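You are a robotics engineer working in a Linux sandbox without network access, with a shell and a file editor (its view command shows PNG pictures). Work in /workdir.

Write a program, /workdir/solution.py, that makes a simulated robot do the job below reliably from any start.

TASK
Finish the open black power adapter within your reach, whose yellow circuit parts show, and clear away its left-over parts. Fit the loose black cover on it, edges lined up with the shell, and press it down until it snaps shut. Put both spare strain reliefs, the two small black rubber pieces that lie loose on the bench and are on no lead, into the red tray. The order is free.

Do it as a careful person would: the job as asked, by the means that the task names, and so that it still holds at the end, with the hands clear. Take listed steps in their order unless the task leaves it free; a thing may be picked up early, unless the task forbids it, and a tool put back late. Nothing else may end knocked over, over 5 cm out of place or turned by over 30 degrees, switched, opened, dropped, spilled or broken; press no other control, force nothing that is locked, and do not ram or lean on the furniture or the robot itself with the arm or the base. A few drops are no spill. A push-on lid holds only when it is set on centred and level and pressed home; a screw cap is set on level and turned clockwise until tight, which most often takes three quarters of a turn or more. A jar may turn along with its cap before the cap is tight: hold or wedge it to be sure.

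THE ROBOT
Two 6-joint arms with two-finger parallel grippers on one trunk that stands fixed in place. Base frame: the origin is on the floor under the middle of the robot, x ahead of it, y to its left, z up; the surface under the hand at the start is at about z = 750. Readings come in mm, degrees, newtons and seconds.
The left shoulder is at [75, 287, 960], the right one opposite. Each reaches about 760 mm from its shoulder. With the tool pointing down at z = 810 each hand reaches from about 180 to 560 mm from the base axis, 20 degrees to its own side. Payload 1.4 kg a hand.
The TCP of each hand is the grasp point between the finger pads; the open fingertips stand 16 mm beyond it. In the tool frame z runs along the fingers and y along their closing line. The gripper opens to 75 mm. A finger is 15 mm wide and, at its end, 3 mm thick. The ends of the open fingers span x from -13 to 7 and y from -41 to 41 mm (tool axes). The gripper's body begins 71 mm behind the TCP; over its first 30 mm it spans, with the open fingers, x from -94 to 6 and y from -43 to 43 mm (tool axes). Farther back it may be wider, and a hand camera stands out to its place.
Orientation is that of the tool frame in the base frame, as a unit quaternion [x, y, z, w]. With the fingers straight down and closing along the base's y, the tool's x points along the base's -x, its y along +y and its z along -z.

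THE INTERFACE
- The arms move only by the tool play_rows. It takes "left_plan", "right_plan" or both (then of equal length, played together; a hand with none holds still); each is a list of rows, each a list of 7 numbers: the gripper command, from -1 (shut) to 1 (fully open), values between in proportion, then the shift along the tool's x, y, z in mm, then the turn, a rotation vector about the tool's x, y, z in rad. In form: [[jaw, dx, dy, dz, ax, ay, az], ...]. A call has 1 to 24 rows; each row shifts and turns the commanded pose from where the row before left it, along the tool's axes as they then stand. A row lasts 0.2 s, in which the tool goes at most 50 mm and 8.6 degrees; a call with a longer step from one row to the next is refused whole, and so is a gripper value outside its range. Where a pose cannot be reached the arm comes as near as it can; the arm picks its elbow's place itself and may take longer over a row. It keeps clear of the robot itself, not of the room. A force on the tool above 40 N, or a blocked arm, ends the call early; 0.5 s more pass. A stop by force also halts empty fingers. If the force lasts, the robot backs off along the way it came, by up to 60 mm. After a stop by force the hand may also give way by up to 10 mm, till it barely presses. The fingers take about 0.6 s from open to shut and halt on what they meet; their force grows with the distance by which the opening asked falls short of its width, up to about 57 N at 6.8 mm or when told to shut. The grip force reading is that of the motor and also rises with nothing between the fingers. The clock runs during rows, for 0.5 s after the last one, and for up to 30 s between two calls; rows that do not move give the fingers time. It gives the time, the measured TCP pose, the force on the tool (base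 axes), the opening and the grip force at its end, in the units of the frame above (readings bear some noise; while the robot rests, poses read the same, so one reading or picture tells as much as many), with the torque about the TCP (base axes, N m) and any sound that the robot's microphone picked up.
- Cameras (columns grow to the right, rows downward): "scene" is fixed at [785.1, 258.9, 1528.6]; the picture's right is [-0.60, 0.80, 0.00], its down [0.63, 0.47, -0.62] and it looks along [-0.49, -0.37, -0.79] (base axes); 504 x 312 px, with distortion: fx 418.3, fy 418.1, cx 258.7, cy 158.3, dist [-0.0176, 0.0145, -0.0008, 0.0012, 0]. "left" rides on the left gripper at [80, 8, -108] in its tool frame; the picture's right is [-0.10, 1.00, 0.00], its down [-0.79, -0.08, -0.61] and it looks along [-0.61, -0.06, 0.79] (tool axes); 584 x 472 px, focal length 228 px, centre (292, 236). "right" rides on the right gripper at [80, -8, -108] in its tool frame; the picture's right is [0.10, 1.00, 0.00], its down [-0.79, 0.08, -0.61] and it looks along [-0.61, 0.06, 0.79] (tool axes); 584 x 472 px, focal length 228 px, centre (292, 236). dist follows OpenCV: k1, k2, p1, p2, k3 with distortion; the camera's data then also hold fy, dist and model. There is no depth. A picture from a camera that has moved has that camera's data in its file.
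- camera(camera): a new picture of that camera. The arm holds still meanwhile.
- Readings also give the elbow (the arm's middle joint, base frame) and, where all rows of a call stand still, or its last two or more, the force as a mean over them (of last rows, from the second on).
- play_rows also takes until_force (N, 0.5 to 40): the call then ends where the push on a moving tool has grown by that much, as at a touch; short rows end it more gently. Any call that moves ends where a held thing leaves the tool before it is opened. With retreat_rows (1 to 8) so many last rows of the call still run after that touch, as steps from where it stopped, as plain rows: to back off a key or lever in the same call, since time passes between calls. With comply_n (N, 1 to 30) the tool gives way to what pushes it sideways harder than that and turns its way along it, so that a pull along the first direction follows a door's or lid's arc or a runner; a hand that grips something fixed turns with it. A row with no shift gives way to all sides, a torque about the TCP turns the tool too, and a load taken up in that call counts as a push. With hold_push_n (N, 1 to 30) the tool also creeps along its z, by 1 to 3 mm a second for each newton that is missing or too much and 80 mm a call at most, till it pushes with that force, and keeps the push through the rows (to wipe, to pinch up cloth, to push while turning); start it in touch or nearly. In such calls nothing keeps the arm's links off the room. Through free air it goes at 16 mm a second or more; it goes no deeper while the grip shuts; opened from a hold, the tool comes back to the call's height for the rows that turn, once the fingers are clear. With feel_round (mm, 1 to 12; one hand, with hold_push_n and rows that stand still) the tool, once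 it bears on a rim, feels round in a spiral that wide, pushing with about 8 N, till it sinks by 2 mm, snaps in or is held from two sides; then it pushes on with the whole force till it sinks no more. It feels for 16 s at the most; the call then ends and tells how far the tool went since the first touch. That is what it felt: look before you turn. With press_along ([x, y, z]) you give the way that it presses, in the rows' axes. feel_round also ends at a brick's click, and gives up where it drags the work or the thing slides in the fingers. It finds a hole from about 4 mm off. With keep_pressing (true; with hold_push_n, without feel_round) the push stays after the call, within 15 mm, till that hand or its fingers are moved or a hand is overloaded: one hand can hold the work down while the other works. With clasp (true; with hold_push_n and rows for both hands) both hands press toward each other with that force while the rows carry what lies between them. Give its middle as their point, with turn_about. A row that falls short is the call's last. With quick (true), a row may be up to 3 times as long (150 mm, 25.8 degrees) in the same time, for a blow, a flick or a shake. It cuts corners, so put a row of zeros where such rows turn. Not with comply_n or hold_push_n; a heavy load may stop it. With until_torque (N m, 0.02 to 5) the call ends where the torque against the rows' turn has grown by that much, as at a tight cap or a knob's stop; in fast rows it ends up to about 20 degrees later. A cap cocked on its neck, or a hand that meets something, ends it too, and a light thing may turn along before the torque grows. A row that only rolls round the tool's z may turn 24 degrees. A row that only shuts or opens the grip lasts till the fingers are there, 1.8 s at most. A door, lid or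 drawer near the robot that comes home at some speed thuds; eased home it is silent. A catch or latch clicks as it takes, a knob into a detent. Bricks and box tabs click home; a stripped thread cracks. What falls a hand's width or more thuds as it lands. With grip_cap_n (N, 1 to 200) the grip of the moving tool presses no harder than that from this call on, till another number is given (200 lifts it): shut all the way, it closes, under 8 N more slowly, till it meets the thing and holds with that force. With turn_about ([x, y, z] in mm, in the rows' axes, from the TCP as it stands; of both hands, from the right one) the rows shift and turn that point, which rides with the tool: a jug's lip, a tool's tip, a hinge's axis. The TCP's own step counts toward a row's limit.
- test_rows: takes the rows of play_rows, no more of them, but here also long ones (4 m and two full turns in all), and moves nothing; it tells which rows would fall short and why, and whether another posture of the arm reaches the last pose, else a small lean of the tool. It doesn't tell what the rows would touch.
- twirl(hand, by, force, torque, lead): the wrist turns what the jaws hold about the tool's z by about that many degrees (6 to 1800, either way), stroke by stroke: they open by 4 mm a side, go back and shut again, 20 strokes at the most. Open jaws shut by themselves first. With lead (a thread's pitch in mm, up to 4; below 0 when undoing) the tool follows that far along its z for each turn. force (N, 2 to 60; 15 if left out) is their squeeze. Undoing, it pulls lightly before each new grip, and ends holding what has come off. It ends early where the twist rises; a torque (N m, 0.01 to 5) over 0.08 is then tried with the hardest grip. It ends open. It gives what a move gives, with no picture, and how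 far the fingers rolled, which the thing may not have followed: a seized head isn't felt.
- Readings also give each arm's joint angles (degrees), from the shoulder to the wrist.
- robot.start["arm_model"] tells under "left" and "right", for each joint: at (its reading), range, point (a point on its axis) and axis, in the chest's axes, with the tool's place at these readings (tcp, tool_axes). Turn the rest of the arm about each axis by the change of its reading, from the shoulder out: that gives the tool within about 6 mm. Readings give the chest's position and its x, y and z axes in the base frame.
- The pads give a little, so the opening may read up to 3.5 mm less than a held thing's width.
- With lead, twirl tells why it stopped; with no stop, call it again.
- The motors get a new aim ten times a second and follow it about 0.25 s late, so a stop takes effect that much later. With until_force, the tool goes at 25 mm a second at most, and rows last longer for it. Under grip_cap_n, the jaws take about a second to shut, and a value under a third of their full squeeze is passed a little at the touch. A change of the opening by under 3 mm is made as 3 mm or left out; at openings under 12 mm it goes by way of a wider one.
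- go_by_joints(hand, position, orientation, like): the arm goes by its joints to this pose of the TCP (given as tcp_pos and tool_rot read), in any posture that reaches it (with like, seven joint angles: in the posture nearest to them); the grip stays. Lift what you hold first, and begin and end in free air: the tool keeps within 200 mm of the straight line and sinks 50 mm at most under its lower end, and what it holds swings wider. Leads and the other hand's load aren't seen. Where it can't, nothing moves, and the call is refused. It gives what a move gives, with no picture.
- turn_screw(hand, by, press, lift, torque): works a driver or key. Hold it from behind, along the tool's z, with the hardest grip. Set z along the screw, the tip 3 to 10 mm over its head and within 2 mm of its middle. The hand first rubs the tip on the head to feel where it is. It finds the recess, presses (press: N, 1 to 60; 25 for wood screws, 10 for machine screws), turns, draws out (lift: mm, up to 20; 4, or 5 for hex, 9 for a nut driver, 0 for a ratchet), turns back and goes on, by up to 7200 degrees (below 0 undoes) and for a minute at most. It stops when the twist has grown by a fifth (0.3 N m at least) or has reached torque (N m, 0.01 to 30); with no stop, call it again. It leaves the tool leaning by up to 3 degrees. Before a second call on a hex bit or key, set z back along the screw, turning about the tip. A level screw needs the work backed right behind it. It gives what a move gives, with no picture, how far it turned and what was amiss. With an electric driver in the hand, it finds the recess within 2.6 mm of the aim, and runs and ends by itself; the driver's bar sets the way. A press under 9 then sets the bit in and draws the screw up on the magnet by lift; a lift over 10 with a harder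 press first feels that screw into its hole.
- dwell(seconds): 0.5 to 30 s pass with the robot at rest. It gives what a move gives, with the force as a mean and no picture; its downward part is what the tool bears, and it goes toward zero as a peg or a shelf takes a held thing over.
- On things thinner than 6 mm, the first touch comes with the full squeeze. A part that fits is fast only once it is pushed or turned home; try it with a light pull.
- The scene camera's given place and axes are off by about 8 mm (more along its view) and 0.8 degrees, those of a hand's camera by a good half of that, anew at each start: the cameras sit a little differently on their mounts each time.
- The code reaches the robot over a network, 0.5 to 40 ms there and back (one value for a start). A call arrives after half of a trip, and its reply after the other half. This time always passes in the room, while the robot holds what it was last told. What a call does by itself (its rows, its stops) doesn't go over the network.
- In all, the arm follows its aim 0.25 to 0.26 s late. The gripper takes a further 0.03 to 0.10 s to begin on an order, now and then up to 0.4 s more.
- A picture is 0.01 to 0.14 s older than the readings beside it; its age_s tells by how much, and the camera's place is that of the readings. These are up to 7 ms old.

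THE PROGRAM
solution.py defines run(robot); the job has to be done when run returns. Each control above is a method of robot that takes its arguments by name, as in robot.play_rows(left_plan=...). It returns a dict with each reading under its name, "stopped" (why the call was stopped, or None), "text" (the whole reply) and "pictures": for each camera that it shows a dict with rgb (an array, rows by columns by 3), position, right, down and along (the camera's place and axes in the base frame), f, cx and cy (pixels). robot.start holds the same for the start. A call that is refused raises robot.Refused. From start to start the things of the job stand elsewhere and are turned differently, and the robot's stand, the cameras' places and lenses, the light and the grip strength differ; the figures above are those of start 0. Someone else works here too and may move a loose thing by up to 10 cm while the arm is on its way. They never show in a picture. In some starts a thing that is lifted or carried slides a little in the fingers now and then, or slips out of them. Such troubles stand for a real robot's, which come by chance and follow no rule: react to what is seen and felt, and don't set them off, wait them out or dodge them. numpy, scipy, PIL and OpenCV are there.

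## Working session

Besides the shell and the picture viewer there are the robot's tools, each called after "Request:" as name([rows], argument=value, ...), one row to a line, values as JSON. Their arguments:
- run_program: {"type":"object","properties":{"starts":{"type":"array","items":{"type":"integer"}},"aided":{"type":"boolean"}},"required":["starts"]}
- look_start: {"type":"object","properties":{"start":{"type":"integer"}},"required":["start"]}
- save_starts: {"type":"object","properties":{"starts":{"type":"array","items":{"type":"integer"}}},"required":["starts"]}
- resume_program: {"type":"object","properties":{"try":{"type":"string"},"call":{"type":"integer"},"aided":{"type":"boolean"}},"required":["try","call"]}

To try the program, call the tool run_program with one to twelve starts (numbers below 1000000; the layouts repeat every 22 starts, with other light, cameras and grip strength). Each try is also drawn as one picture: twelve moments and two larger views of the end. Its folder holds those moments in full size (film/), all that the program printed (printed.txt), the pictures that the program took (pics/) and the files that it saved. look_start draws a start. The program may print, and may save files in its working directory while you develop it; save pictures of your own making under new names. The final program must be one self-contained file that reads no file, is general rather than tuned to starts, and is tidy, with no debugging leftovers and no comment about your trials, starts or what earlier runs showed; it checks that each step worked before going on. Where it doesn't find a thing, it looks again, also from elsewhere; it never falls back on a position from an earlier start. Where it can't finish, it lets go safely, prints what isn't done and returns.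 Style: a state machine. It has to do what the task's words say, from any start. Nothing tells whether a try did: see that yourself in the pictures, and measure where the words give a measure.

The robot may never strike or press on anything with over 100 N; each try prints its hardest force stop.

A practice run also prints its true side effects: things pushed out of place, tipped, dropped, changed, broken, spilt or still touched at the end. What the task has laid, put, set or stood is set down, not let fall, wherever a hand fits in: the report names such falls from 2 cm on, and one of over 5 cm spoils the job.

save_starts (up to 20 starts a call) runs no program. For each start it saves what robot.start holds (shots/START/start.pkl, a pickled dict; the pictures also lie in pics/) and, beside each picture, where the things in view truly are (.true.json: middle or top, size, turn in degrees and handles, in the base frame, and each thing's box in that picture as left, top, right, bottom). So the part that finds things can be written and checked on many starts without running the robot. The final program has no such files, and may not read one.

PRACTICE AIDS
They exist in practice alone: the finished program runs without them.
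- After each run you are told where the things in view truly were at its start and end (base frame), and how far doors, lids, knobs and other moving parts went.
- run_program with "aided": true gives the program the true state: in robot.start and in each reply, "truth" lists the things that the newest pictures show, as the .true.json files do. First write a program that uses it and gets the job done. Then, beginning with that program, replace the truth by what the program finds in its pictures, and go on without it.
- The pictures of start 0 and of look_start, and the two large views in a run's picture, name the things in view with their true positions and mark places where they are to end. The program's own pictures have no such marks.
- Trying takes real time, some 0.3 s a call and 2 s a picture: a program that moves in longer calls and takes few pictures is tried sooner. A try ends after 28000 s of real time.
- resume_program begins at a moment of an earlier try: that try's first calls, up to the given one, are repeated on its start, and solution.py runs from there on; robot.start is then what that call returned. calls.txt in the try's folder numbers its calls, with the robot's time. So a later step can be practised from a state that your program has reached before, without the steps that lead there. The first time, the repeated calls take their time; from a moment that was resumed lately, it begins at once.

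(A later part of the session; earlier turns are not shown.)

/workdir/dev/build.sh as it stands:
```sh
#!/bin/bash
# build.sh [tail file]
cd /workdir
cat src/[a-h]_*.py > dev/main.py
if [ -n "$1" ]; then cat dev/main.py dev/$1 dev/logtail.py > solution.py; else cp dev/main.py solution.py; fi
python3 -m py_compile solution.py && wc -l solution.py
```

Request:
run_program(starts=[330,331,332,333,334,335,336,337,338,339], aided=false)

```text
start 330: the program ran to its end; ended at 320 s after 302 calls; force stops 0; side effects: none; picture: runs/103_start330/film.png
truly, at the start (base frame, mm): closed power adapter middle [489.0, 14.0, 772.0], turned -133.0 degrees; spare strain relief middle [321.0, 74.0, 754.0], turned -130.0 degrees; red reject tray middle [573.0, -148.0, 775.0], turned -135.0 degrees; spare strain relief middle [376.0, -85.0, 760.0], turned 163.0 degrees; white rag middle [220.0, -131.0, 762.0], its own corners [[306.0, -111.0, 760.0], [252.0, -137.0, 753.0], [191.0, -226.0, 758.0], [138.0, -41.0, 742.0]], 49% lying open; output lead middle [420.0, 99.0, 756.0]; strain relief middle [435.0, 41.0, 773.0], turned -133.0 degrees; coiled lead middle [471.0, 180.0, 755.0], turned 47.0 degrees; white rag middle [366.0, -364.0, 764.0], its own corners [[446.0, -328.0, 755.0], [387.0, -353.0, 751.0], [265.0, -423.0, 753.0], [365.0, -242.0, 751.0]], 40% lying open; plug lead middle [496.0, 226.0, 752.0]; adapter cover middle [559.0, 78.0, 765.0], turned -135.0 degrees; barrel plug middle [547.0, 260.0, 755.0], turned -135.0 degrees
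truly, at the end (base frame, mm): closed power adapter middle [489.0, 14.0, 772.0], turned -133.0 degrees; spare strain relief middle [569.0, -160.0, 758.0], turned 106.0 degrees; red reject tray middle [573.0, -148.0, 775.0], turned -135.0 degrees; spare strain relief middle [544.0, -169.0, 758.0], turned 106.0 degrees; white rag middle [366.0, -364.0, 764.0], its own corners [[446.0, -328.0, 755.0], [387.0, -353.0, 751.0], [265.0, -423.0, 753.0], [365.0, -242.0, 751.0]], 40% lying open; white rag middle [220.0, -131.0, 762.0], its own corners [[306.0, -111.0, 760.0], [252.0, -137.0, 753.0], [191.0, -226.0, 758.0], [138.0, -41.0, 742.0]], 49% lying open; desk fan middle [449.0, 649.0, 879.0], turned 130.0 degrees; adapter cover middle [489.0, 14.0, 784.0], turned -133.0 degrees; strain relief middle [436.0, 42.0, 773.0], turned -132.0 degrees; desk fan cord middle [260.0, 735.0, 727.0]; plug lead middle [496.0, 226.0, 752.0]; desk fan speed dial middle [499.0, 691.0, 767.0], turned to 0.0 degrees (shut 0.0, open 120.0); coiled lead middle [471.0, 180.0, 755.0], turned 47.0 degrees; barrel plug middle [547.0, 260.0, 755.0], turned -135.0 degrees
truly, parts that move: desk fan speed dial turns from 0 (shut) to 120 (open) degrees: 0 at the start, 0 to 0 on the way, 0 at the end; desk fan vanes turns from 0 (shut) to 180 (open) degrees: -0 at the start, -0 to -0 on the way, -0 at the end

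start 331: the program ran to its end; ended at 437 s after 433 calls; force stops 0; side effects: none; picture: runs/103_start331/film.png
truly, at the start (base frame, mm): closed power adapter middle [524.0, -22.0, 772.0], turned -133.0 degrees; spare strain relief middle [417.0, -7.0, 754.0], turned -98.0 degrees; red reject tray middle [634.0, -153.0, 775.0], turned 42.0 degrees; spare strain relief middle [453.0, -84.0, 760.0], turned 22.0 degrees; white rag middle [256.0, -166.0, 762.0], its own corners [[341.0, -146.0, 760.0], [287.0, -172.0, 753.0], [226.0, -262.0, 758.0], [174.0, -76.0, 742.0]], 49% lying open; output lead middle [455.0, 64.0, 756.0]; strain relief middle [471.0, 6.0, 773.0], turned -133.0 degrees; coiled lead middle [506.0, 144.0, 755.0], turned 47.0 degrees; plug lead middle [531.0, 190.0, 752.0]; white rag middle [401.0, -399.0, 764.0], its own corners [[482.0, -363.0, 755.0], [422.0, -388.0, 751.0], [301.0, -458.0, 753.0], [400.0, -277.0, 751.0]], 40% lying open; barrel plug middle [583.0, 224.0, 755.0], turned -135.0 degrees; adapter cover middle [594.0, 43.0, 765.0], turned -135.0 degrees
truly, at the end (base frame, mm): closed power adapter middle [525.0, -26.0, 772.0], turned -134.0 degrees; spare strain relief middle [626.0, -171.0, 758.0], turned -68.0 degrees; red reject tray middle [638.0, -153.0, 775.0], turned 42.0 degrees; spare strain relief middle [596.0, -166.0, 758.0], turned 106.0 degrees; white rag middle [256.0, -166.0, 762.0], its own corners [[341.0, -146.0, 760.0], [287.0, -172.0, 753.0], [226.0, -262.0, 758.0], [174.0, -76.0, 742.0]], 49% lying open; white rag middle [401.0, -399.0, 764.0], its own corners [[482.0, -363.0, 755.0], [422.0, -388.0, 751.0], [301.0, -458.0, 753.0], [400.0, -277.0, 751.0]], 40% lying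 open; strain relief middle [472.0, 3.0, 773.0], turned -135.0 degrees; adapter cover middle [525.0, -26.0, 784.0], turned -134.0 degrees; output lead middle [456.0, 62.0, 756.0]
truly, parts that move: desk fan speed dial turns from 0 (shut) to 120 (open) degrees: 0 at the start, 0 to 0 on the way, 0 at the end; desk fan vanes turns from 0 (shut) to 180 (open) degrees: -0 at the start, -0 to -0 on the way, -0 at the end

start 332: the program ran to its end; ended at 376 s after 364 calls; force stops 0; side effects: none; picture: runs/103_start332/film.png
truly, at the start (base frame, mm): closed power adapter middle [489.0, 13.0, 772.0], turned -133.0 degrees; spare strain relief middle [350.0, 16.0, 754.0], turned -160.0 degrees; red reject tray middle [666.0, -82.0, 775.0], turned -133.0 degrees; spare strain relief middle [465.0, -124.0, 760.0], turned -41.0 degrees; white rag middle [220.0, -131.0, 762.0], its own corners [[306.0, -111.0, 760.0], [252.0, -137.0, 753.0], [191.0, -226.0, 758.0], [138.0, -41.0, 742.0]], 49% lying open; strain relief middle [435.0, 41.0, 773.0], turned -133.0 degrees; output lead middle [420.0, 99.0, 756.0]; coiled lead middle [471.0, 180.0, 755.0], turned 47.0 degrees; white rag middle [366.0, -364.0, 764.0], its own corners [[446.0, -328.0, 755.0], [386.0, -353.0, 751.0], [265.0, -423.0, 753.0], [365.0, -242.0, 751.0]], 40% lying open; plug lead middle [496.0, 225.0, 752.0]; adapter cover middle [559.0, 78.0, 765.0], turned -135.0 degrees; barrel plug middle [547.0, 259.0, 755.0], turned -135.0 degrees
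truly, at the end (base frame, mm): closed power adapter middle [485.0, 10.0, 772.0], turned -133.0 degrees; spare strain relief middle [666.0, -92.0, 758.0], turned 111.0 degrees; red reject tray middle [671.0, -80.0, 775.0], turned -133.0 degrees; spare strain relief middle [648.0, -92.0, 762.0], turned -71.0 degrees; white rag middle [366.0, -364.0, 764.0], its own corners [[446.0, -328.0, 755.0], [386.0, -353.0, 751.0], [265.0, -423.0, 753.0], [365.0, -242.0, 751.0]], 40% lying open; white rag middle [220.0, -131.0, 762.0], its own corners [[306.0, -111.0, 760.0], [252.0, -137.0, 753.0], [191.0, -226.0, 758.0], [138.0, -41.0, 742.0]], 49% lying open; adapter cover middle [485.0, 10.0, 784.0], turned -133.0 degrees; strain relief middle [432.0, 38.0, 774.0], turned -136.0 degrees; plug lead middle [496.0, 225.0, 752.0]; coiled lead middle [471.0, 180.0, 755.0], turned 47.0 degrees; output lead middle [419.0, 98.0, 756.0]; barrel plug middle [547.0, 259.0, 755.0], turned -135.0 degrees
truly, parts that move: desk fan vanes turns from 0 (shut) to 180 (open) degrees: -0 at the start, -0 to -0 on the way, -0 at the end; desk fan speed dial turns from 0 (shut) to 120 (open) degrees: 0 at the start, 0 to 0 on the way, 0 at the end

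start 333: the program ran to its end; ended at 458 s after 455 calls; force stops 0; side effects: none; picture: runs/103_start333/film.png
truly, at the start (base frame, mm): closed power adapter middle [489.0, 13.0, 772.0], turned -133.0 degrees; spare strain relief middle [321.0, -55.0, 754.0], turned -36.0 degrees; red reject tray middle [559.0, -168.0, 775.0], turned -123.0 degrees; spare strain relief middle [404.0, -131.0, 760.0], turned -51.0 degrees; white rag middle [220.0, -131.0, 762.0], its own corners [[306.0, -111.0, 760.0], [252.0, -137.0, 753.0], [191.0, -226.0, 758.0], [138.0, -41.0, 742.0]], 49% lying open; white rag middle [366.0, -364.0, 764.0], its own corners [[446.0, -328.0, 755.0], [386.0, -353.0, 751.0], [265.0, -423.0, 753.0], [365.0, -242.0, 751.0]], 40% lying open; desk fan vanes middle [488.0, 681.0, 932.0], turned to -0.0 degrees (shut 0.0, open 180.0); desk fan middle [449.0, 648.0, 879.0], turned 130.0 degrees; strain relief middle [435.0, 41.0, 773.0], turned -133.0 degrees; plug lead middle [496.0, 225.0, 752.0]; barrel plug middle [547.0, 259.0, 755.0], turned -135.0 degrees; coiled lead middle [471.0, 180.0, 755.0], turned 47.0 degrees; output lead middle [420.0, 99.0, 756.0]; desk fan cord middle [260.0, 735.0, 727.0]; adapter cover middle [559.0, 78.0, 765.0], turned -135.0 degrees; aluminium profile middle [707.0, -240.0, 770.0], turned -133.0 degrees
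truly, at the end (base frame, mm): closed power adapter middle [489.0, 8.0, 772.0], turned -133.0 degrees; spare strain relief middle [546.0, -193.0, 758.0], turned -74.0 degrees; red reject tray middle [561.0, -173.0, 775.0], turned -123.0 degrees; spare strain relief middle [565.0, -172.0, 758.0], turned -67.0 degrees; white rag middle [366.0, -364.0, 764.0], its own corners [[446.0, -328.0, 755.0], [386.0, -353.0, 751.0], [265.0, -423.0, 753.0], [365.0, -242.0, 751.0]], 40% lying open; white rag middle [220.0, -131.0, 762.0], its own corners [[306.0, -111.0, 760.0], [252.0, -137.0, 753.0], [191.0, -226.0, 758.0], [138.0, -41.0, 742.0]], 49% lying open; adapter cover middle [489.0, 8.0, 784.0], turned -133.0 degrees; strain relief middle [436.0, 36.0, 773.0], turned -138.0 degrees; plug lead middle [496.0, 225.0, 752.0]; coiled lead middle [471.0, 180.0, 755.0], turned 47.0 degrees; barrel plug middle [547.0, 259.0, 755.0], turned -135.0 degrees; output lead middle [422.0, 97.0, 756.0]
truly, parts that move: desk fan vanes turns from 0 (shut) to 180 (open) degrees: -0 at the start, -0 to -0 on the way, -0 at the end; desk fan speed dial turns from 0 (shut) to 120 (open) degrees: 0 at the start, 0 to 0 on the way, 0 at the end

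start 334: the program ran to its end; ended at 473 s after 434 calls; force stops 0; side effects: none; picture: runs/103_start334/film.png
truly, at the start (base frame, mm): closed power adapter middle [453.0, 49.0, 772.0], turned -133.0 degrees; spare strain relief middle [330.0, 165.0, 754.0], turned 59.0 degrees; red reject tray middle [560.0, -93.0, 775.0], turned -128.0 degrees; spare strain relief middle [371.0, 11.0, 760.0], turned -83.0 degrees; strain relief middle [400.0, 77.0, 773.0], turned -133.0 degrees; output lead middle [384.0, 134.0, 756.0]; white rag middle [185.0, -96.0, 762.0], its own corners [[270.0, -76.0, 760.0], [216.0, -102.0, 753.0], [155.0, -191.0, 758.0], [103.0, -5.0, 742.0]], 49% lying open; coiled lead middle [436.0, 215.0, 755.0], turned 47.0 degrees; white rag middle [330.0, -329.0, 764.0], its own corners [[411.0, -293.0, 755.0], [351.0, -317.0, 751.0], [230.0, -387.0, 753.0], [329.0, -207.0, 751.0]], 40% lying open; plug lead middle [460.0, 261.0, 752.0]; adapter cover middle [523.0, 113.0, 765.0], turned -135.0 degrees; barrel plug middle [512.0, 295.0, 755.0], turned -135.0 degrees; aluminium profile middle [672.0, -205.0, 770.0], turned -133.0 degrees
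truly, at the end (base frame, mm): closed power adapter middle [453.0, 50.0, 772.0], turned -134.0 degrees; spare strain relief middle [518.0, -121.0, 758.0], turned -64.0 degrees; red reject tray middle [560.0, -93.0, 775.0], turned -128.0 degrees; spare strain relief middle [552.0, -111.0, 758.0], turned -70.0 degrees; white rag middle [330.0, -329.0, 764.0], its own corners [[411.0, -293.0, 755.0], [351.0, -317.0, 751.0], [230.0, -387.0, 753.0], [329.0, -207.0, 751.0]], 40% lying open; white rag middle [185.0, -96.0, 762.0], its own corners [[270.0, -76.0, 760.0], [216.0, -102.0, 753.0], [155.0, -191.0, 758.0], [103.0, -5.0, 742.0]], 49% lying open; desk fan middle [413.0, 684.0, 879.0], turned 130.0 degrees; plug lead middle [460.0, 261.0, 752.0]; coiled lead middle [436.0, 215.0, 755.0], turned 47.0 degrees; barrel plug middle [512.0, 295.0, 755.0], turned -135.0 degrees; adapter cover middle [453.0, 50.0, 784.0], turned -133.0 degrees; strain relief middle [400.0, 78.0, 773.0], turned -133.0 degrees; blue parts bin middle [467.0, -537.0, 1285.0], turned -135.0 degrees; output lead middle [384.0, 135.0, 756.0]; aluminium profile middle [672.0, -205.0, 770.0], turned -133.0 degrees
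truly, parts that move: desk fan vanes turns from 0 (shut) to 180 (open) degrees: -0 at the start, -0 to -0 on the way, -0 at the end; desk fan speed dial turns from 0 (shut) to 120 (open) degrees: 0 at the start, 0 to 0 on the way, 0 at the end

start 335: the program ran to its end; ended at 345 s after 362 calls; force stops 0; side effects: none; picture: runs/103_start335/film.png
truly, at the start (base frame, mm): closed power adapter middle [489.0, 14.0, 772.0], turned -133.0 degrees; spare strain relief middle [335.0, 89.0, 754.0], turned 6.0 degrees; red reject tray middle [539.0, -195.0, 775.0], turned -143.0 degrees; spare strain relief middle [477.0, -96.0, 760.0], turned -51.0 degrees; white rag middle [220.0, -131.0, 762.0], its own corners [[306.0, -111.0, 760.0], [252.0, -137.0, 753.0], [191.0, -226.0, 758.0], [138.0, -41.0, 742.0]], 49% lying open; output lead middle [420.0, 99.0, 756.0]; strain relief middle [435.0, 41.0, 773.0], turned -133.0 degrees; coiled lead middle [471.0, 180.0, 755.0], turned 47.0 degrees; white rag middle [366.0, -364.0, 764.0], its own corners [[446.0, -328.0, 755.0], [387.0, -353.0, 751.0], [265.0, -423.0, 753.0], [365.0, -242.0, 751.0]], 40% lying open; plug lead middle [496.0, 226.0, 752.0]; adapter cover middle [559.0, 78.0, 765.0], turned -135.0 degrees; barrel plug middle [547.0, 260.0, 755.0], turned -135.0 degrees
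truly, at the end (base frame, mm): closed power adapter middle [488.0, 14.0, 772.0], turned -133.0 degrees; spare strain relief middle [541.0, -196.0, 758.0], turned -79.0 degrees; red reject tray middle [539.0, -195.0, 775.0], turned -143.0 degrees; spare strain relief middle [504.0, -209.0, 758.0], turned -79.0 degrees; white rag middle [366.0, -364.0, 764.0], its own corners [[446.0, -328.0, 755.0], [387.0, -353.0, 751.0], [265.0, -423.0, 753.0], [365.0, -242.0, 751.0]], 40% lying open; white rag middle [220.0, -131.0, 762.0], its own corners [[306.0, -111.0, 760.0], [252.0, -137.0, 753.0], [191.0, -226.0, 758.0], [138.0, -41.0, 742.0]], 49% lying open; adapter cover middle [488.0, 14.0, 784.0], turned -133.0 degrees; strain relief middle [435.0, 42.0, 773.0], turned -132.0 degrees; plug lead middle [496.0, 226.0, 752.0]; coiled lead middle [471.0, 180.0, 755.0], turned 47.0 degrees; barrel plug middle [547.0, 260.0, 755.0], turned -135.0 degrees; output lead middle [419.0, 99.0, 756.0]
truly, parts that move: desk fan vanes turns from 0 (shut) to 180 (open) degrees: -0 at the start, -0 to -0 on the way, -0 at the end; desk fan speed dial turns from 0 (shut) to 120 (open) degrees: 0 at the start, 0 to 0 on the way, 0 at the end

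start 336: the program ran to its end; ended at 494 s after 459 calls; force stops 0; side effects: none; picture: runs/103_start336/film.png
truly, at the start (base frame, mm): closed power adapter middle [489.0, 84.0, 772.0], turned -133.0 degrees; spare strain relief middle [359.0, 197.0, 754.0], turned 35.0 degrees; red reject tray middle [586.0, -67.0, 775.0], turned -144.0 degrees; spare strain relief middle [452.0, -46.0, 760.0], turned -60.0 degrees; white rag middle [220.0, -60.0, 762.0], its own corners [[306.0, -40.0, 760.0], [252.0, -66.0, 753.0], [191.0, -156.0, 758.0], [138.0, 30.0, 742.0]], 49% lying open; strain relief middle [435.0, 112.0, 773.0], turned -133.0 degrees; output lead middle [419.0, 170.0, 756.0]; coiled lead middle [471.0, 250.0, 755.0], turned 47.0 degrees; adapter cover middle [559.0, 149.0, 765.0], turned -135.0 degrees; plug lead middle [496.0, 296.0, 752.0]; white rag middle [366.0, -293.0, 764.0], its own corners [[446.0, -257.0, 755.0], [387.0, -282.0, 751.0], [265.0, -352.0, 753.0], [365.0, -171.0, 751.0]], 40% lying open; barrel plug middle [547.0, 330.0, 755.0], turned -135.0 degrees
truly, at the end (base frame, mm): closed power adapter middle [488.0, 85.0, 772.0], turned -133.0 degrees; spare strain relief middle [532.0, -80.0, 758.0], turned -65.0 degrees; red reject tray middle [587.0, -67.0, 775.0], turned -144.0 degrees; spare strain relief middle [564.0, -78.0, 758.0], turned -151.0 degrees; white rag middle [366.0, -293.0, 764.0], its own corners [[446.0, -257.0, 755.0], [387.0, -282.0, 751.0], [265.0, -352.0, 753.0], [365.0, -171.0, 751.0]], 40% lying open; white rag middle [220.0, -60.0, 762.0], its own corners [[306.0, -40.0, 760.0], [252.0, -66.0, 753.0], [191.0, -156.0, 758.0], [138.0, 30.0, 742.0]], 49% lying open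; plug lead middle [496.0, 296.0, 752.0]; coiled lead middle [471.0, 250.0, 755.0], turned 47.0 degrees; blue parts bin middle [502.0, -502.0, 1285.0], turned -135.0 degrees; output lead middle [419.0, 170.0, 756.0]; barrel plug middle [547.0, 330.0, 755.0], turned -135.0 degrees; adapter cover middle [488.0, 85.0, 784.0], turned -133.0 degrees
truly, parts that move: desk fan vanes turns from 0 (shut) to 180 (open) degrees: -0 at the start, -0 to -0 on the way, -0 at the end

start 337: the program ran to its end; ended at 396 s after 391 calls; force stops 0; side effects: none; picture: runs/103_start337/film.png
truly, at the start (base frame, mm): closed power adapter middle [489.0, -57.0, 772.0], turned -133.0 degrees; spare strain relief middle [384.0, 80.0, 754.0], turned 86.0 degrees; red reject tray middle [589.0, -188.0, 775.0], turned -133.0 degrees; spare strain relief middle [387.0, -232.0, 760.0], turned 160.0 degrees; white rag middle [220.0, -202.0, 762.0], its own corners [[306.0, -182.0, 760.0], [252.0, -208.0, 753.0], [191.0, -297.0, 758.0], [138.0, -111.0, 742.0]], 49% lying open; output lead middle [420.0, 28.0, 756.0]; strain relief middle [435.0, -29.0, 773.0], turned -133.0 degrees; coiled lead middle [471.0, 109.0, 755.0], turned 47.0 degrees; plug lead middle [496.0, 155.0, 752.0]; adapter cover middle [559.0, 7.0, 765.0], turned -135.0 degrees; white rag middle [366.0, -435.0, 764.0], its own corners [[446.0, -399.0, 755.0], [386.0, -423.0, 751.0], [265.0, -494.0, 753.0], [365.0, -313.0, 751.0]], 40% lying open; barrel plug middle [547.0, 189.0, 755.0], turned -135.0 degrees
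truly, at the end (base frame, mm): closed power adapter middle [490.0, -60.0, 772.0], turned -133.0 degrees; spare strain relief middle [572.0, -205.0, 758.0], turned 100.0 degrees; red reject tray middle [589.0, -188.0, 775.0], turned -133.0 degrees; spare strain relief middle [543.0, -210.0, 758.0], turned 102.0 degrees; white rag middle [220.0, -202.0, 762.0], its own corners [[306.0, -182.0, 760.0], [252.0, -208.0, 753.0], [191.0, -297.0, 758.0], [138.0, -111.0, 742.0]], 49% lying open; white rag middle [366.0, -435.0, 764.0], its own corners [[446.0, -399.0, 755.0], [386.0, -423.0, 751.0], [265.0, -494.0, 753.0], [365.0, -313.0, 751.0]], 40% lying open; desk fan vanes middle [488.0, 611.0, 932.0], turned to -0.0 degrees (shut 0.0, open 180.0); desk fan middle [449.0, 578.0, 879.0], turned 130.0 degrees; adapter cover middle [490.0, -60.0, 784.0], turned -133.0 degrees; strain relief middle [437.0, -32.0, 773.0], turned -134.0 degrees; output lead middle [421.0, 27.0, 756.0]
truly, parts that move: desk fan vanes turns from 0 (shut) to 180 (open) degrees: -0 at the start, -0 to -0 on the way, -0 at the end; desk fan speed dial turns from 0 (shut) to 120 (open) degrees: 0 at the start, 0 to 0 on the way, 0 at the end

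start 338: the program ran to its end; ended at 351 s after 343 calls; force stops 0; side effects: none; picture: runs/103_start338/film.png
truly, at the start (base frame, mm): closed power adapter middle [453.0, 49.0, 772.0], turned -133.0 degrees; spare strain relief middle [225.0, 23.0, 754.0], turned -84.0 degrees; red reject tray middle [568.0, -69.0, 775.0], turned -135.0 degrees; spare strain relief middle [347.0, -119.0, 760.0], turned 10.0 degrees; strain relief middle [400.0, 77.0, 773.0], turned -133.0 degrees; output lead middle [384.0, 134.0, 756.0]; white rag middle [185.0, -96.0, 762.0], its own corners [[270.0, -76.0, 760.0], [216.0, -102.0, 753.0], [156.0, -191.0, 758.0], [103.0, -5.0, 742.0]], 49% lying open; coiled lead middle [436.0, 215.0, 755.0], turned 47.0 degrees; adapter cover middle [523.0, 113.0, 765.0], turned -135.0 degrees; plug lead middle [460.0, 261.0, 752.0]; white rag middle [330.0, -329.0, 764.0], its own corners [[411.0, -293.0, 755.0], [351.0, -317.0, 751.0], [230.0, -387.0, 753.0], [329.0, -207.0, 751.0]], 40% lying open; barrel plug middle [512.0, 295.0, 755.0], turned -135.0 degrees
truly, at the end (base frame, mm): closed power adapter middle [454.0, 49.0, 772.0], turned -133.0 degrees; spare strain relief middle [564.0, -85.0, 758.0], turned -68.0 degrees; red reject tray middle [572.0, -68.0, 775.0], turned -135.0 degrees; spare strain relief middle [523.0, -87.0, 758.0], turned -65.0 degrees; white rag middle [330.0, -329.0, 764.0], its own corners [[411.0, -293.0, 755.0], [351.0, -317.0, 751.0], [230.0, -387.0, 753.0], [329.0, -207.0, 751.0]], 40% lying open; white rag middle [185.0, -96.0, 762.0], its own corners [[270.0, -76.0, 760.0], [216.0, -102.0, 753.0], [156.0, -191.0, 758.0], [103.0, -5.0, 742.0]], 49% lying open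; plug lead middle [460.0, 261.0, 752.0]; adapter cover middle [454.0, 49.0, 784.0], turned -133.0 degrees; coiled lead middle [436.0, 215.0, 755.0], turned 47.0 degrees; barrel plug middle [512.0, 295.0, 755.0], turned -135.0 degrees; strain relief middle [401.0, 77.0, 773.0], turned -132.0 degrees; blue parts bin middle [467.0, -537.0, 1285.0], turned -135.0 degrees; aluminium profile middle [672.0, -205.0, 770.0], turned -133.0 degrees; output lead middle [384.0, 134.0, 756.0]
truly, parts that move: desk fan vanes turns from 0 (shut) to 180 (open) degrees: -0 at the start, -0 to -0 on the way, -0 at the end; desk fan speed dial turns from 0 (shut) to 120 (open) degrees: 0 at the start, 0 to 0 on the way, 0 at the end

start 339: the program ran to its end; ended at 717 s after 804 calls; force stops 0; side effects: none; picture: runs/103_start339/film.png
truly, at the start (base frame, mm): closed power adapter middle [559.0, 14.0, 772.0], turned -133.0 degrees; spare strain relief middle [440.0, -4.0, 754.0], turned -170.0 degrees; red reject tray middle [579.0, -204.0, 775.0], turned -130.0 degrees; spare strain relief middle [475.0, -38.0, 760.0], turned -170.0 degrees; white rag middle [291.0, -131.0, 762.0], its own corners [[376.0, -111.0, 760.0], [322.0, -137.0, 753.0], [262.0, -226.0, 758.0], [209.0, -41.0, 742.0]], 49% lying open; output lead middle [490.0, 99.0, 756.0]; strain relief middle [506.0, 41.0, 773.0], turned -133.0 degrees; white rag middle [436.0, -364.0, 764.0], its own corners [[517.0, -328.0, 755.0], [457.0, -353.0, 751.0], [336.0, -423.0, 753.0], [435.0, -242.0, 751.0]], 40% lying open; coiled lead middle [542.0, 180.0, 755.0], turned 47.0 degrees; plug lead middle [566.0, 226.0, 752.0]; adapter cover middle [629.0, 78.0, 765.0], turned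 -135.0 degrees
truly, at the end (base frame, mm): closed power adapter middle [533.0, -12.0, 772.0], turned -146.0 degrees; spare strain relief middle [567.0, -223.0, 758.0], turned -78.0 degrees; red reject tray middle [579.0, -204.0, 775.0], turned -130.0 degrees; spare strain relief middle [531.0, -231.0, 758.0], turned 98.0 degrees; white rag middle [291.0, -131.0, 762.0], its own corners [[376.0, -111.0, 760.0], [322.0, -137.0, 753.0], [262.0, -226.0, 758.0], [209.0, -41.0, 742.0]], 49% lying open; white rag middle [436.0, -364.0, 764.0], its own corners [[517.0, -328.0, 755.0], [457.0, -353.0, 751.0], [336.0, -423.0, 753.0], [435.0, -242.0, 751.0]], 40% lying open; adapter cover middle [533.0, -12.0, 784.0], turned -146.0 degrees; strain relief middle [487.0, 27.0, 774.0], turned -151.0 degrees
truly, parts that move: desk fan vanes turns from 0 (shut) to 180 (open) degrees: -0 at the start, -0 to -0 on the way, -0 at the end
```

View /workdir/runs/103_start339/film.png

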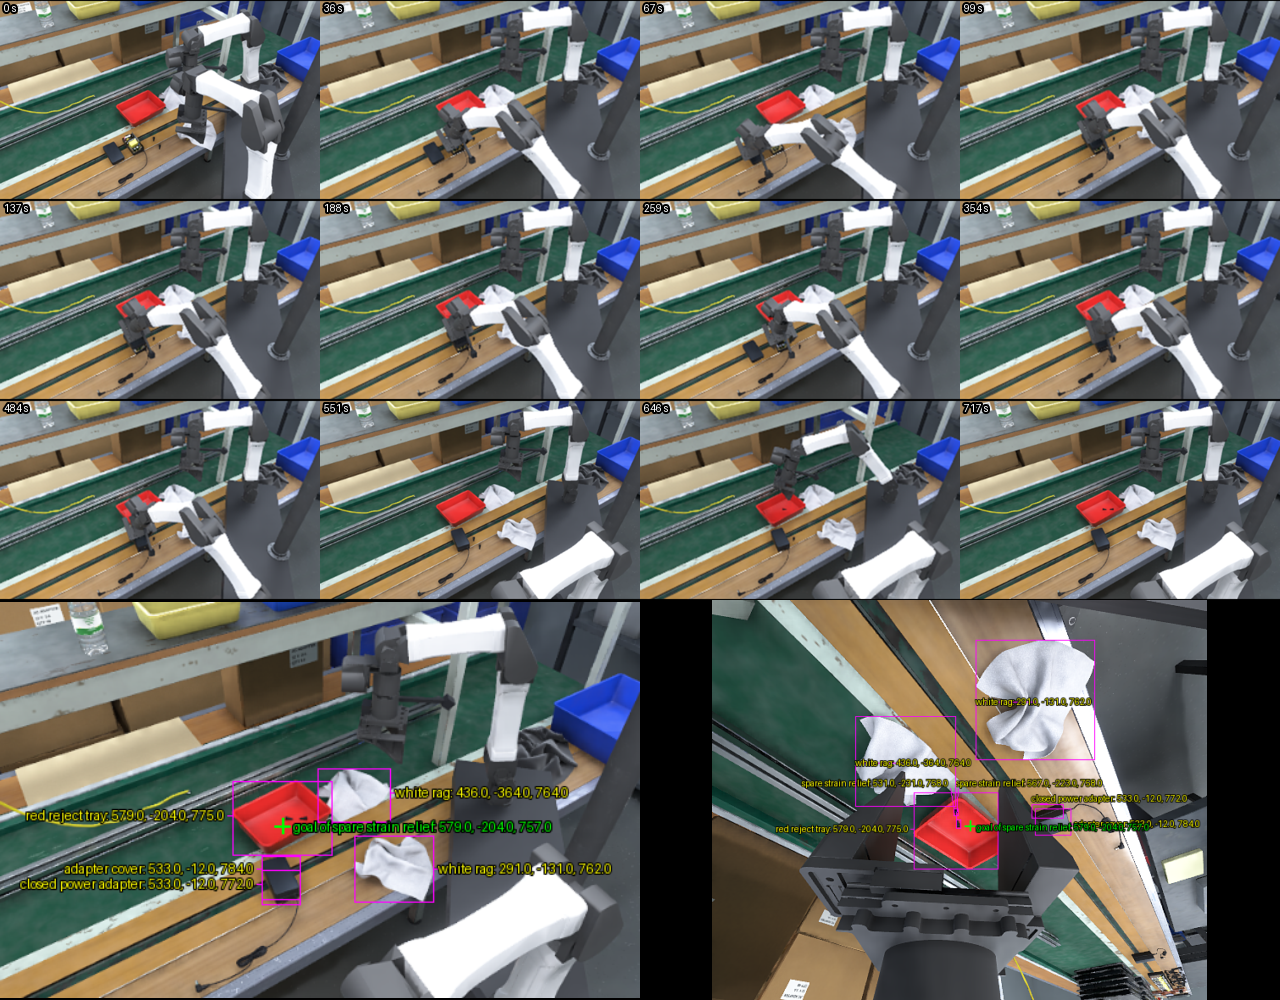

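View /workdir/runs/103_start332/film.png

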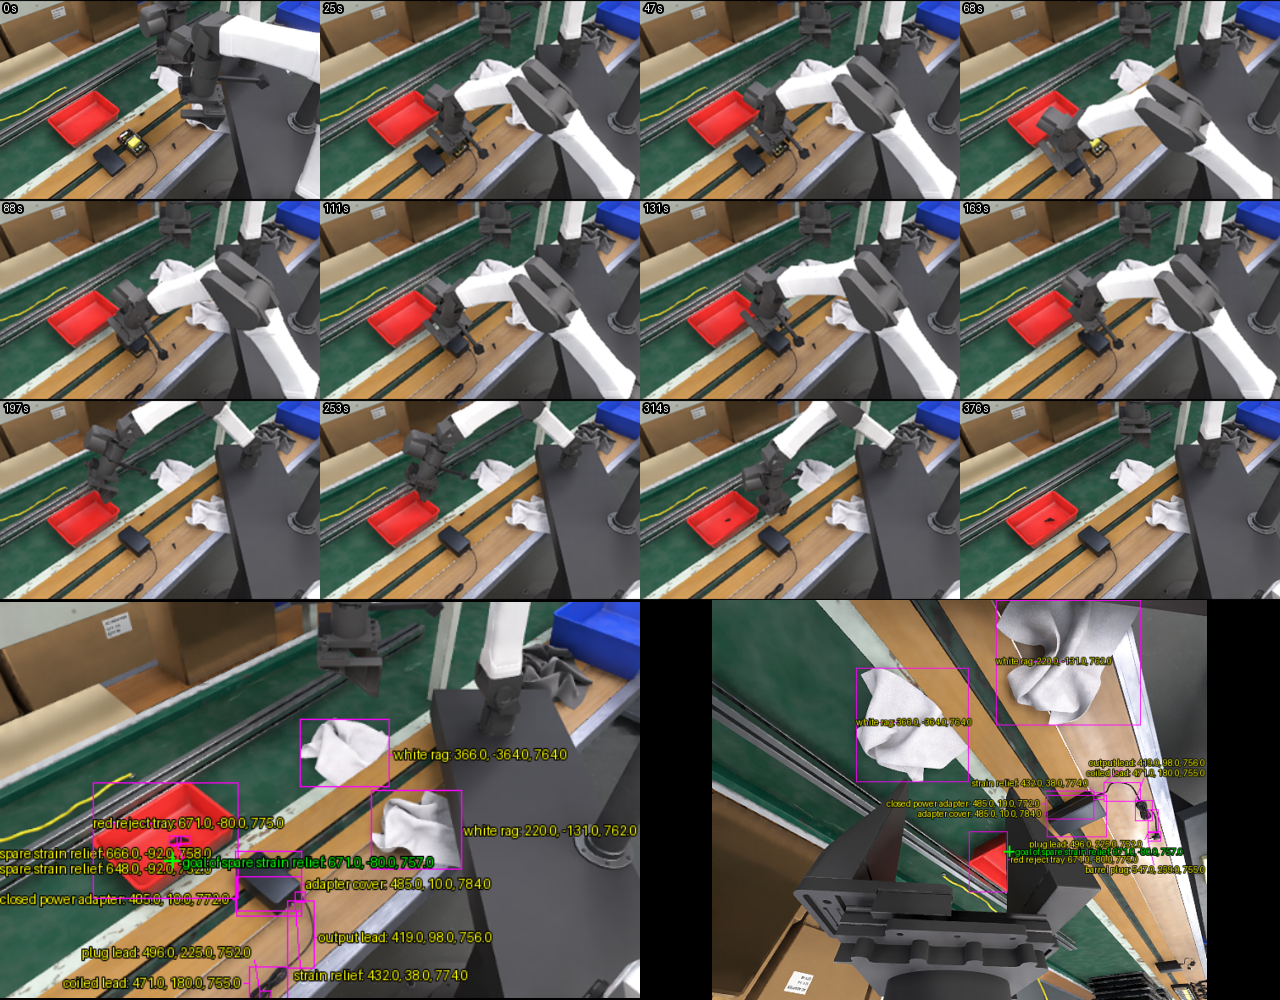

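```bash
cd /workdir; for d in runs/103_*; do echo $d $(cat $d/printed.txt | wc -l) $(grep -c -i snap $d/calls.txt) $(ls $d/pics | wc -l); done; ls runs/103_start339; head -30 runs/103_start339/calls.txt | cut -c1-200
```

```text
runs/103_start330 0 0 82
runs/103_start331 0 0 88
runs/103_start332 0 0 86
runs/103_start333 0 0 92
runs/103_start334 0 0 100
runs/103_start335 0 0 86
runs/103_start336 0 0 104
runs/103_start337 0 0 90
runs/103_start338 0 0 84
runs/103_start339 0 0 142
calls.txt
film
film.png
pics
printed.txt
solution.py
1 5.7 s play_rows
2 6.5 s go_by_joints
3 8.0 s play_rows
4 8.7 s go_by_joints
5 9.8 s play_rows
6 14.0 s play_rows
7 14.0 s camera
8 16.3 s play_rows
9 16.3 s camera
10 18.6 s play_rows
11 18.6 s camera
12 20.1 s play_rows
13 21.2 s play_rows
14 21.9 s play_rows
15 21.9 s camera
16 23.0 s play_rows
17 23.0 s camera
18 24.5 s play_rows
19 25.2 s play_rows
20 26.0 s play_rows
21 26.7 s play_rows
22 27.4 s play_rows
23 28.1 s play_rows
24 28.9 s play_rows
25 29.6 s play_rows
26 30.3 s play_rows
27 31.0 s play_rows
28 31.1 s camera
29 32.9 s play_rows
30 33.8 s play_rows
```

```bash
cd /workdir; cp solution.py dev/clean_103.py; cp -r src src_103; cd dev; cat trace.py; cat sm.sh tr.sh; cat t106.py; ./build.sh trace.py
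```

```text
# ---- development only
import os as _os
def P(p): return np.r_[p[:3,3], Rotation.from_matrix(p[:3,:3]).as_rotvec(degrees=True)]
def F(p): return '(%.1f %.1f %.1f y%.1f)' % (*p[:3,3], yaw_of(p)) if p is not None else None
def _truth(job):
    for n,k,r in job.robot.log[::-1]:
        if r.get('truth'): return r['truth']
    return []
def _wire(job):
    T=_truth(job); a=[u for u in T if u['name']=='closed power adapter']
    for t in T:
        if t['name']=='output wire' and a:
            return np.int32(apply(inv(flat(*a[0]['centre'][:2], 756, a[0]['yaw'] + 90)), t['corners']).round()).tolist()
_last={}
def _wrap(cls,name,show):
    f=getattr(cls,name)
    def g(self,*a,**k):
        r=f(self,*a,**k); t=show(self,r,*a)
        if t: print(t)
        return r
    g.__name__=name; setattr(cls,name,g)
def _state(name):
    f=getattr(Job,name)
    def g(self):
        print('== %s #%d' % (name,len(self.robot.log)-1))
        _pickle.dump((name,{k:v for k,v in vars(self).items() if k not in('robot','left','right','views','ground','working')}|{'_w':self.working.side},[{k:v for k,v in vars(a).items() if k!='robot'} for a in self.arms]),open('state%d.pkl'%(len(self.robot.log)-1),'wb'))
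        return f(self)
    g.__name__=name; setattr(Job,name,g)
for _n in 'find_adapter approach_shell gauge_height tuck_wire slide_cover grip_cover line_up_cover check_seat seat_cover lay_cover_aside square_cover press_cover check_cover check_tray find_relief grip_relief place_relief drag_cover set_relief_aside'.split():
    if hasattr(Job,_n): _state(_n)
_VIEWS=[]
def _keep(self,v):
    v.tool,v.opening,v.side,v.call=self.pose,self.opening,self.side,len(self.robot.log)-1
    d={k:x for k,x in vars(v).items() if k not in('warmth','lightness')}; d['rgb']=np.float16(v.rgb); _VIEWS.append(d); _last['view']=d
    return None if v.placed else '  unplaced #%d'%v.call
_wrap(Arm,'look',_keep)
_wrap(Arm,'calibrate',lambda s,r,v:'  mount %s %s'%(s.calibrated,between(s.nominal_mount,s.mount)[:3]))
_wrap(Arm,'gauge',lambda s,r:'  gauge %s %.1f'%(r,s.overrating))
_wrap(Arm,'creep',lambda s,r,p,*a:None if r else '  creep failed %s F%.1f'%(between(s.pose,p),s.force[2]))
_wrap(Arm,'feel_down',lambda s,r,*a:'  feel %s tip z %.1f'%(r,apply(s.pose,[6,0,16])[2]))
_wrap(Arm,'set_opening',lambda s,r,w:'  grip %.1f'%s.opening if w==0 and s.opening>1 else None)
def _shell(s,r,v,*a):
    _last['view']['shell']=s.shell; _last['view']['wire']=_wire(s)
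    if not r: return '  no shell #%d'%v.call
    if s.left.pose[2,3]<BOARD_Z+70 and not s.left.holding: return '  shell %s tip %s wire %.2f %s'%(F(s.shell),apply(inv(s.shell)@s.left.pose,[6,-37.5,16]),wire_contrast(v,s.shell),(_wire(s) or ['?'])[0::3])
_wrap(Job,'see_shell',_shell)
_wrap(Job,'see_cover',lambda s,r,v:None if r else '  no cover #%d'%v.call)
def _on(s,r,v):
    _last['view']['shell']=s.shell
    if r: _last['view']['held']=inv(s.left.pose)@s.cover
    return '  #%d on shell %s truth %s'%(v.call,P(inv(s.shell)@s.cover) if r else None,true_rel(s))
_wrap(Job,'see_cover_on_shell',_on)
_wrap(Job,'see_leaning_cover',lambda s,r,v:r and '  #%d leaning %s truth %s'%(v.call,P(inv(s.shell)@s.cover),true_rel(s)))
_wrap(Job,'follow_cover',lambda s,r,v:'  #%d follow %s %s truth %s'%(v.call,r,P(inv(s.shell)@s.cover),true_rel(s)))
def _held(s,r,v):
    _last['view']['shell']=s.shell; _last['view']['held']=s.held
    return '  #%d below %s rel %s shell %s'%(v.call,r,P(inv(s.shell)@s.left.pose@s.held),F(s.shell))
_wrap(Job,'see_shell_below',_held)
def _held2(s,r,v):
    _last['view']['shell']=s.shell; _last['view']['held']=s.held
    return None if r else '  #%d held not seen'%v.call
_wrap(Job,'see_held_cover',_held2)
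def true_rel(job):
    T={t['name']:t for t in _truth(job)}; a=T.get('closed power adapter'); k=T.get('adapter cover')
    if not (a and k): return None
    return '%s yaw %d tilt %d | adapter %s %d %d'%(apply(inv(flat(*a['centre'][:2],765.5,a['yaw']+90)),k['centre']),k['yaw']-a['yaw'],k['tilt'],a['centre'][:2],a['yaw'],a['tilt'])
def _after(s,r):
    s.robot.camera(camera='left'); return '  after %s'%true_rel(s)

_wrap(Job,'grip_cover',lambda s,r:'  seeming %s'%P(s.shell))
def _tray(s,r,v):
    if 'view' in _last and getattr(v,'call',0): _last['view']['tray']=s.tray
    return None if r else '  no tray'
_wrap(Job,'see_tray',_tray)
_wrap(Job,'look_at_relief',lambda s,r,*a:'  relief %s %s %s'%(r,F(s.relief),s.working.side))
_wrap(Job,'follow_relief',lambda s,r,v,reach:(_last['view'].update(relief=s.relief,pose=v.pose),None)[1] or ('  #%d bottom %s clear %.1f in hand %s'%(v.call,r,s.working.clearance,apply(inv(flat(*apply(s.working.pose,[6,0,16]),yaw_of(s.working.pose)+180)),s.relief[:3,3])[:2]) if reach==6 else None))
_pg=plan_grip
def plan_grip(*a):
    g=_pg(*a); print('  plan',g[0] is not None and 'lean %d open %d skew %d'%(tilt_of(g[0]),g[1],wrapped(g[2]-yaw_of(a[2])))); return g
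_fr=fit_relief
def fit_relief(view,spot,reach=None):
    r=_fr(view,spot,reach or 5)
    if reach: print('  refit %s c%d s%.2f'%(F(r[0]),r[1],r[2]))
    return r
_ri=reliefs_in
def reliefs_in(view,tray):
    r=_ri(view,tray); print('  tray %s has %s'%(F(tray),np.int32(r).tolist())); return r
_pr=plan_release
def plan_release(a,tray,taken,g):
    p=_pr(a,tray,taken,g); print('  release',p is not None and '%s lean %d bend %d'%(apply(inv(tray)@p,[6,0,16]),tilt_of(p),a.bend(over_rim(p)))); return p
_run0=run
import builtins as _b
_out=open('trace.txt','w')
def print(*a):
    _b.print(*a,file=_out,flush=True)
    if str(a[0]).startswith('Fault'): _b.print(_tb.format_exc(),file=_out,flush=True)
    if str(a[0]).startswith(('Not done','Traceback','calls','Fault')): _b.print(*a)
def run(robot):
    try: _run0(robot)
    finally:
        _pickle.dump(_VIEWS,open('views.pkl','wb')); print('calls',len(robot.log),'pictures',len(_VIEWS))
#!/bin/bash
for r in /workdir/runs/$1_*; do echo $(basename $r | cut -c10-) $(grep "^==\|^Fault" $r/trace.txt | awk '{print $2}' | sed 's/_cover//; s/_relief/R/; s/find_adapter/FA/; s/approach_shell/ap/; s/gauge_height/ga/; s/tuck_wire/tw/; s/check_tray/ct/' | tr '\n' ' ' | sed 's/FA ap ga tw tw grip line_up seat check/[A]/; s/square press check/[P]/; s/findR gripR placeR ct/[R]/g') "| bottoms" $(grep -c bottom $r/trace.txt); done
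#!/bin/bash
# short trace
cut -c1-${W:-150} /workdir/runs/$1/trace.txt | awk '/below True/{l=$0; n++; next} /^  no (shell|cover)/{m++; next} {if(l!=""){print l " (" n ")"; l=""; n=0} if(m){print "  (" m " misses)"; m=0} print}' | grep -v "^  shell (\|^  mount" | head -${2:-70}
import pickle,sys,numpy as np
log=pickle.load(open('/workdir/runs/%s/log.pkl'%sys.argv[1],'rb')); lo,hi=map(int,sys.argv[2].split(','))
last=None
for i,(n,k,r) in list(enumerate(log))[lo:hi]:
    T={t['name']:t for t in r.get('truth') or []}; a=T.get('closed power adapter'); c=T.get('adapter cover')
    if a:
        s=(a['centre'],a['yaw'],a.get('tilt'))
        if s!=last or n=='camera': print(i,n[:3],s,c and (c['centre'],c['yaw'],c['tilt']),r.get('left_ft_force')); last=s
2023 solution.py
```

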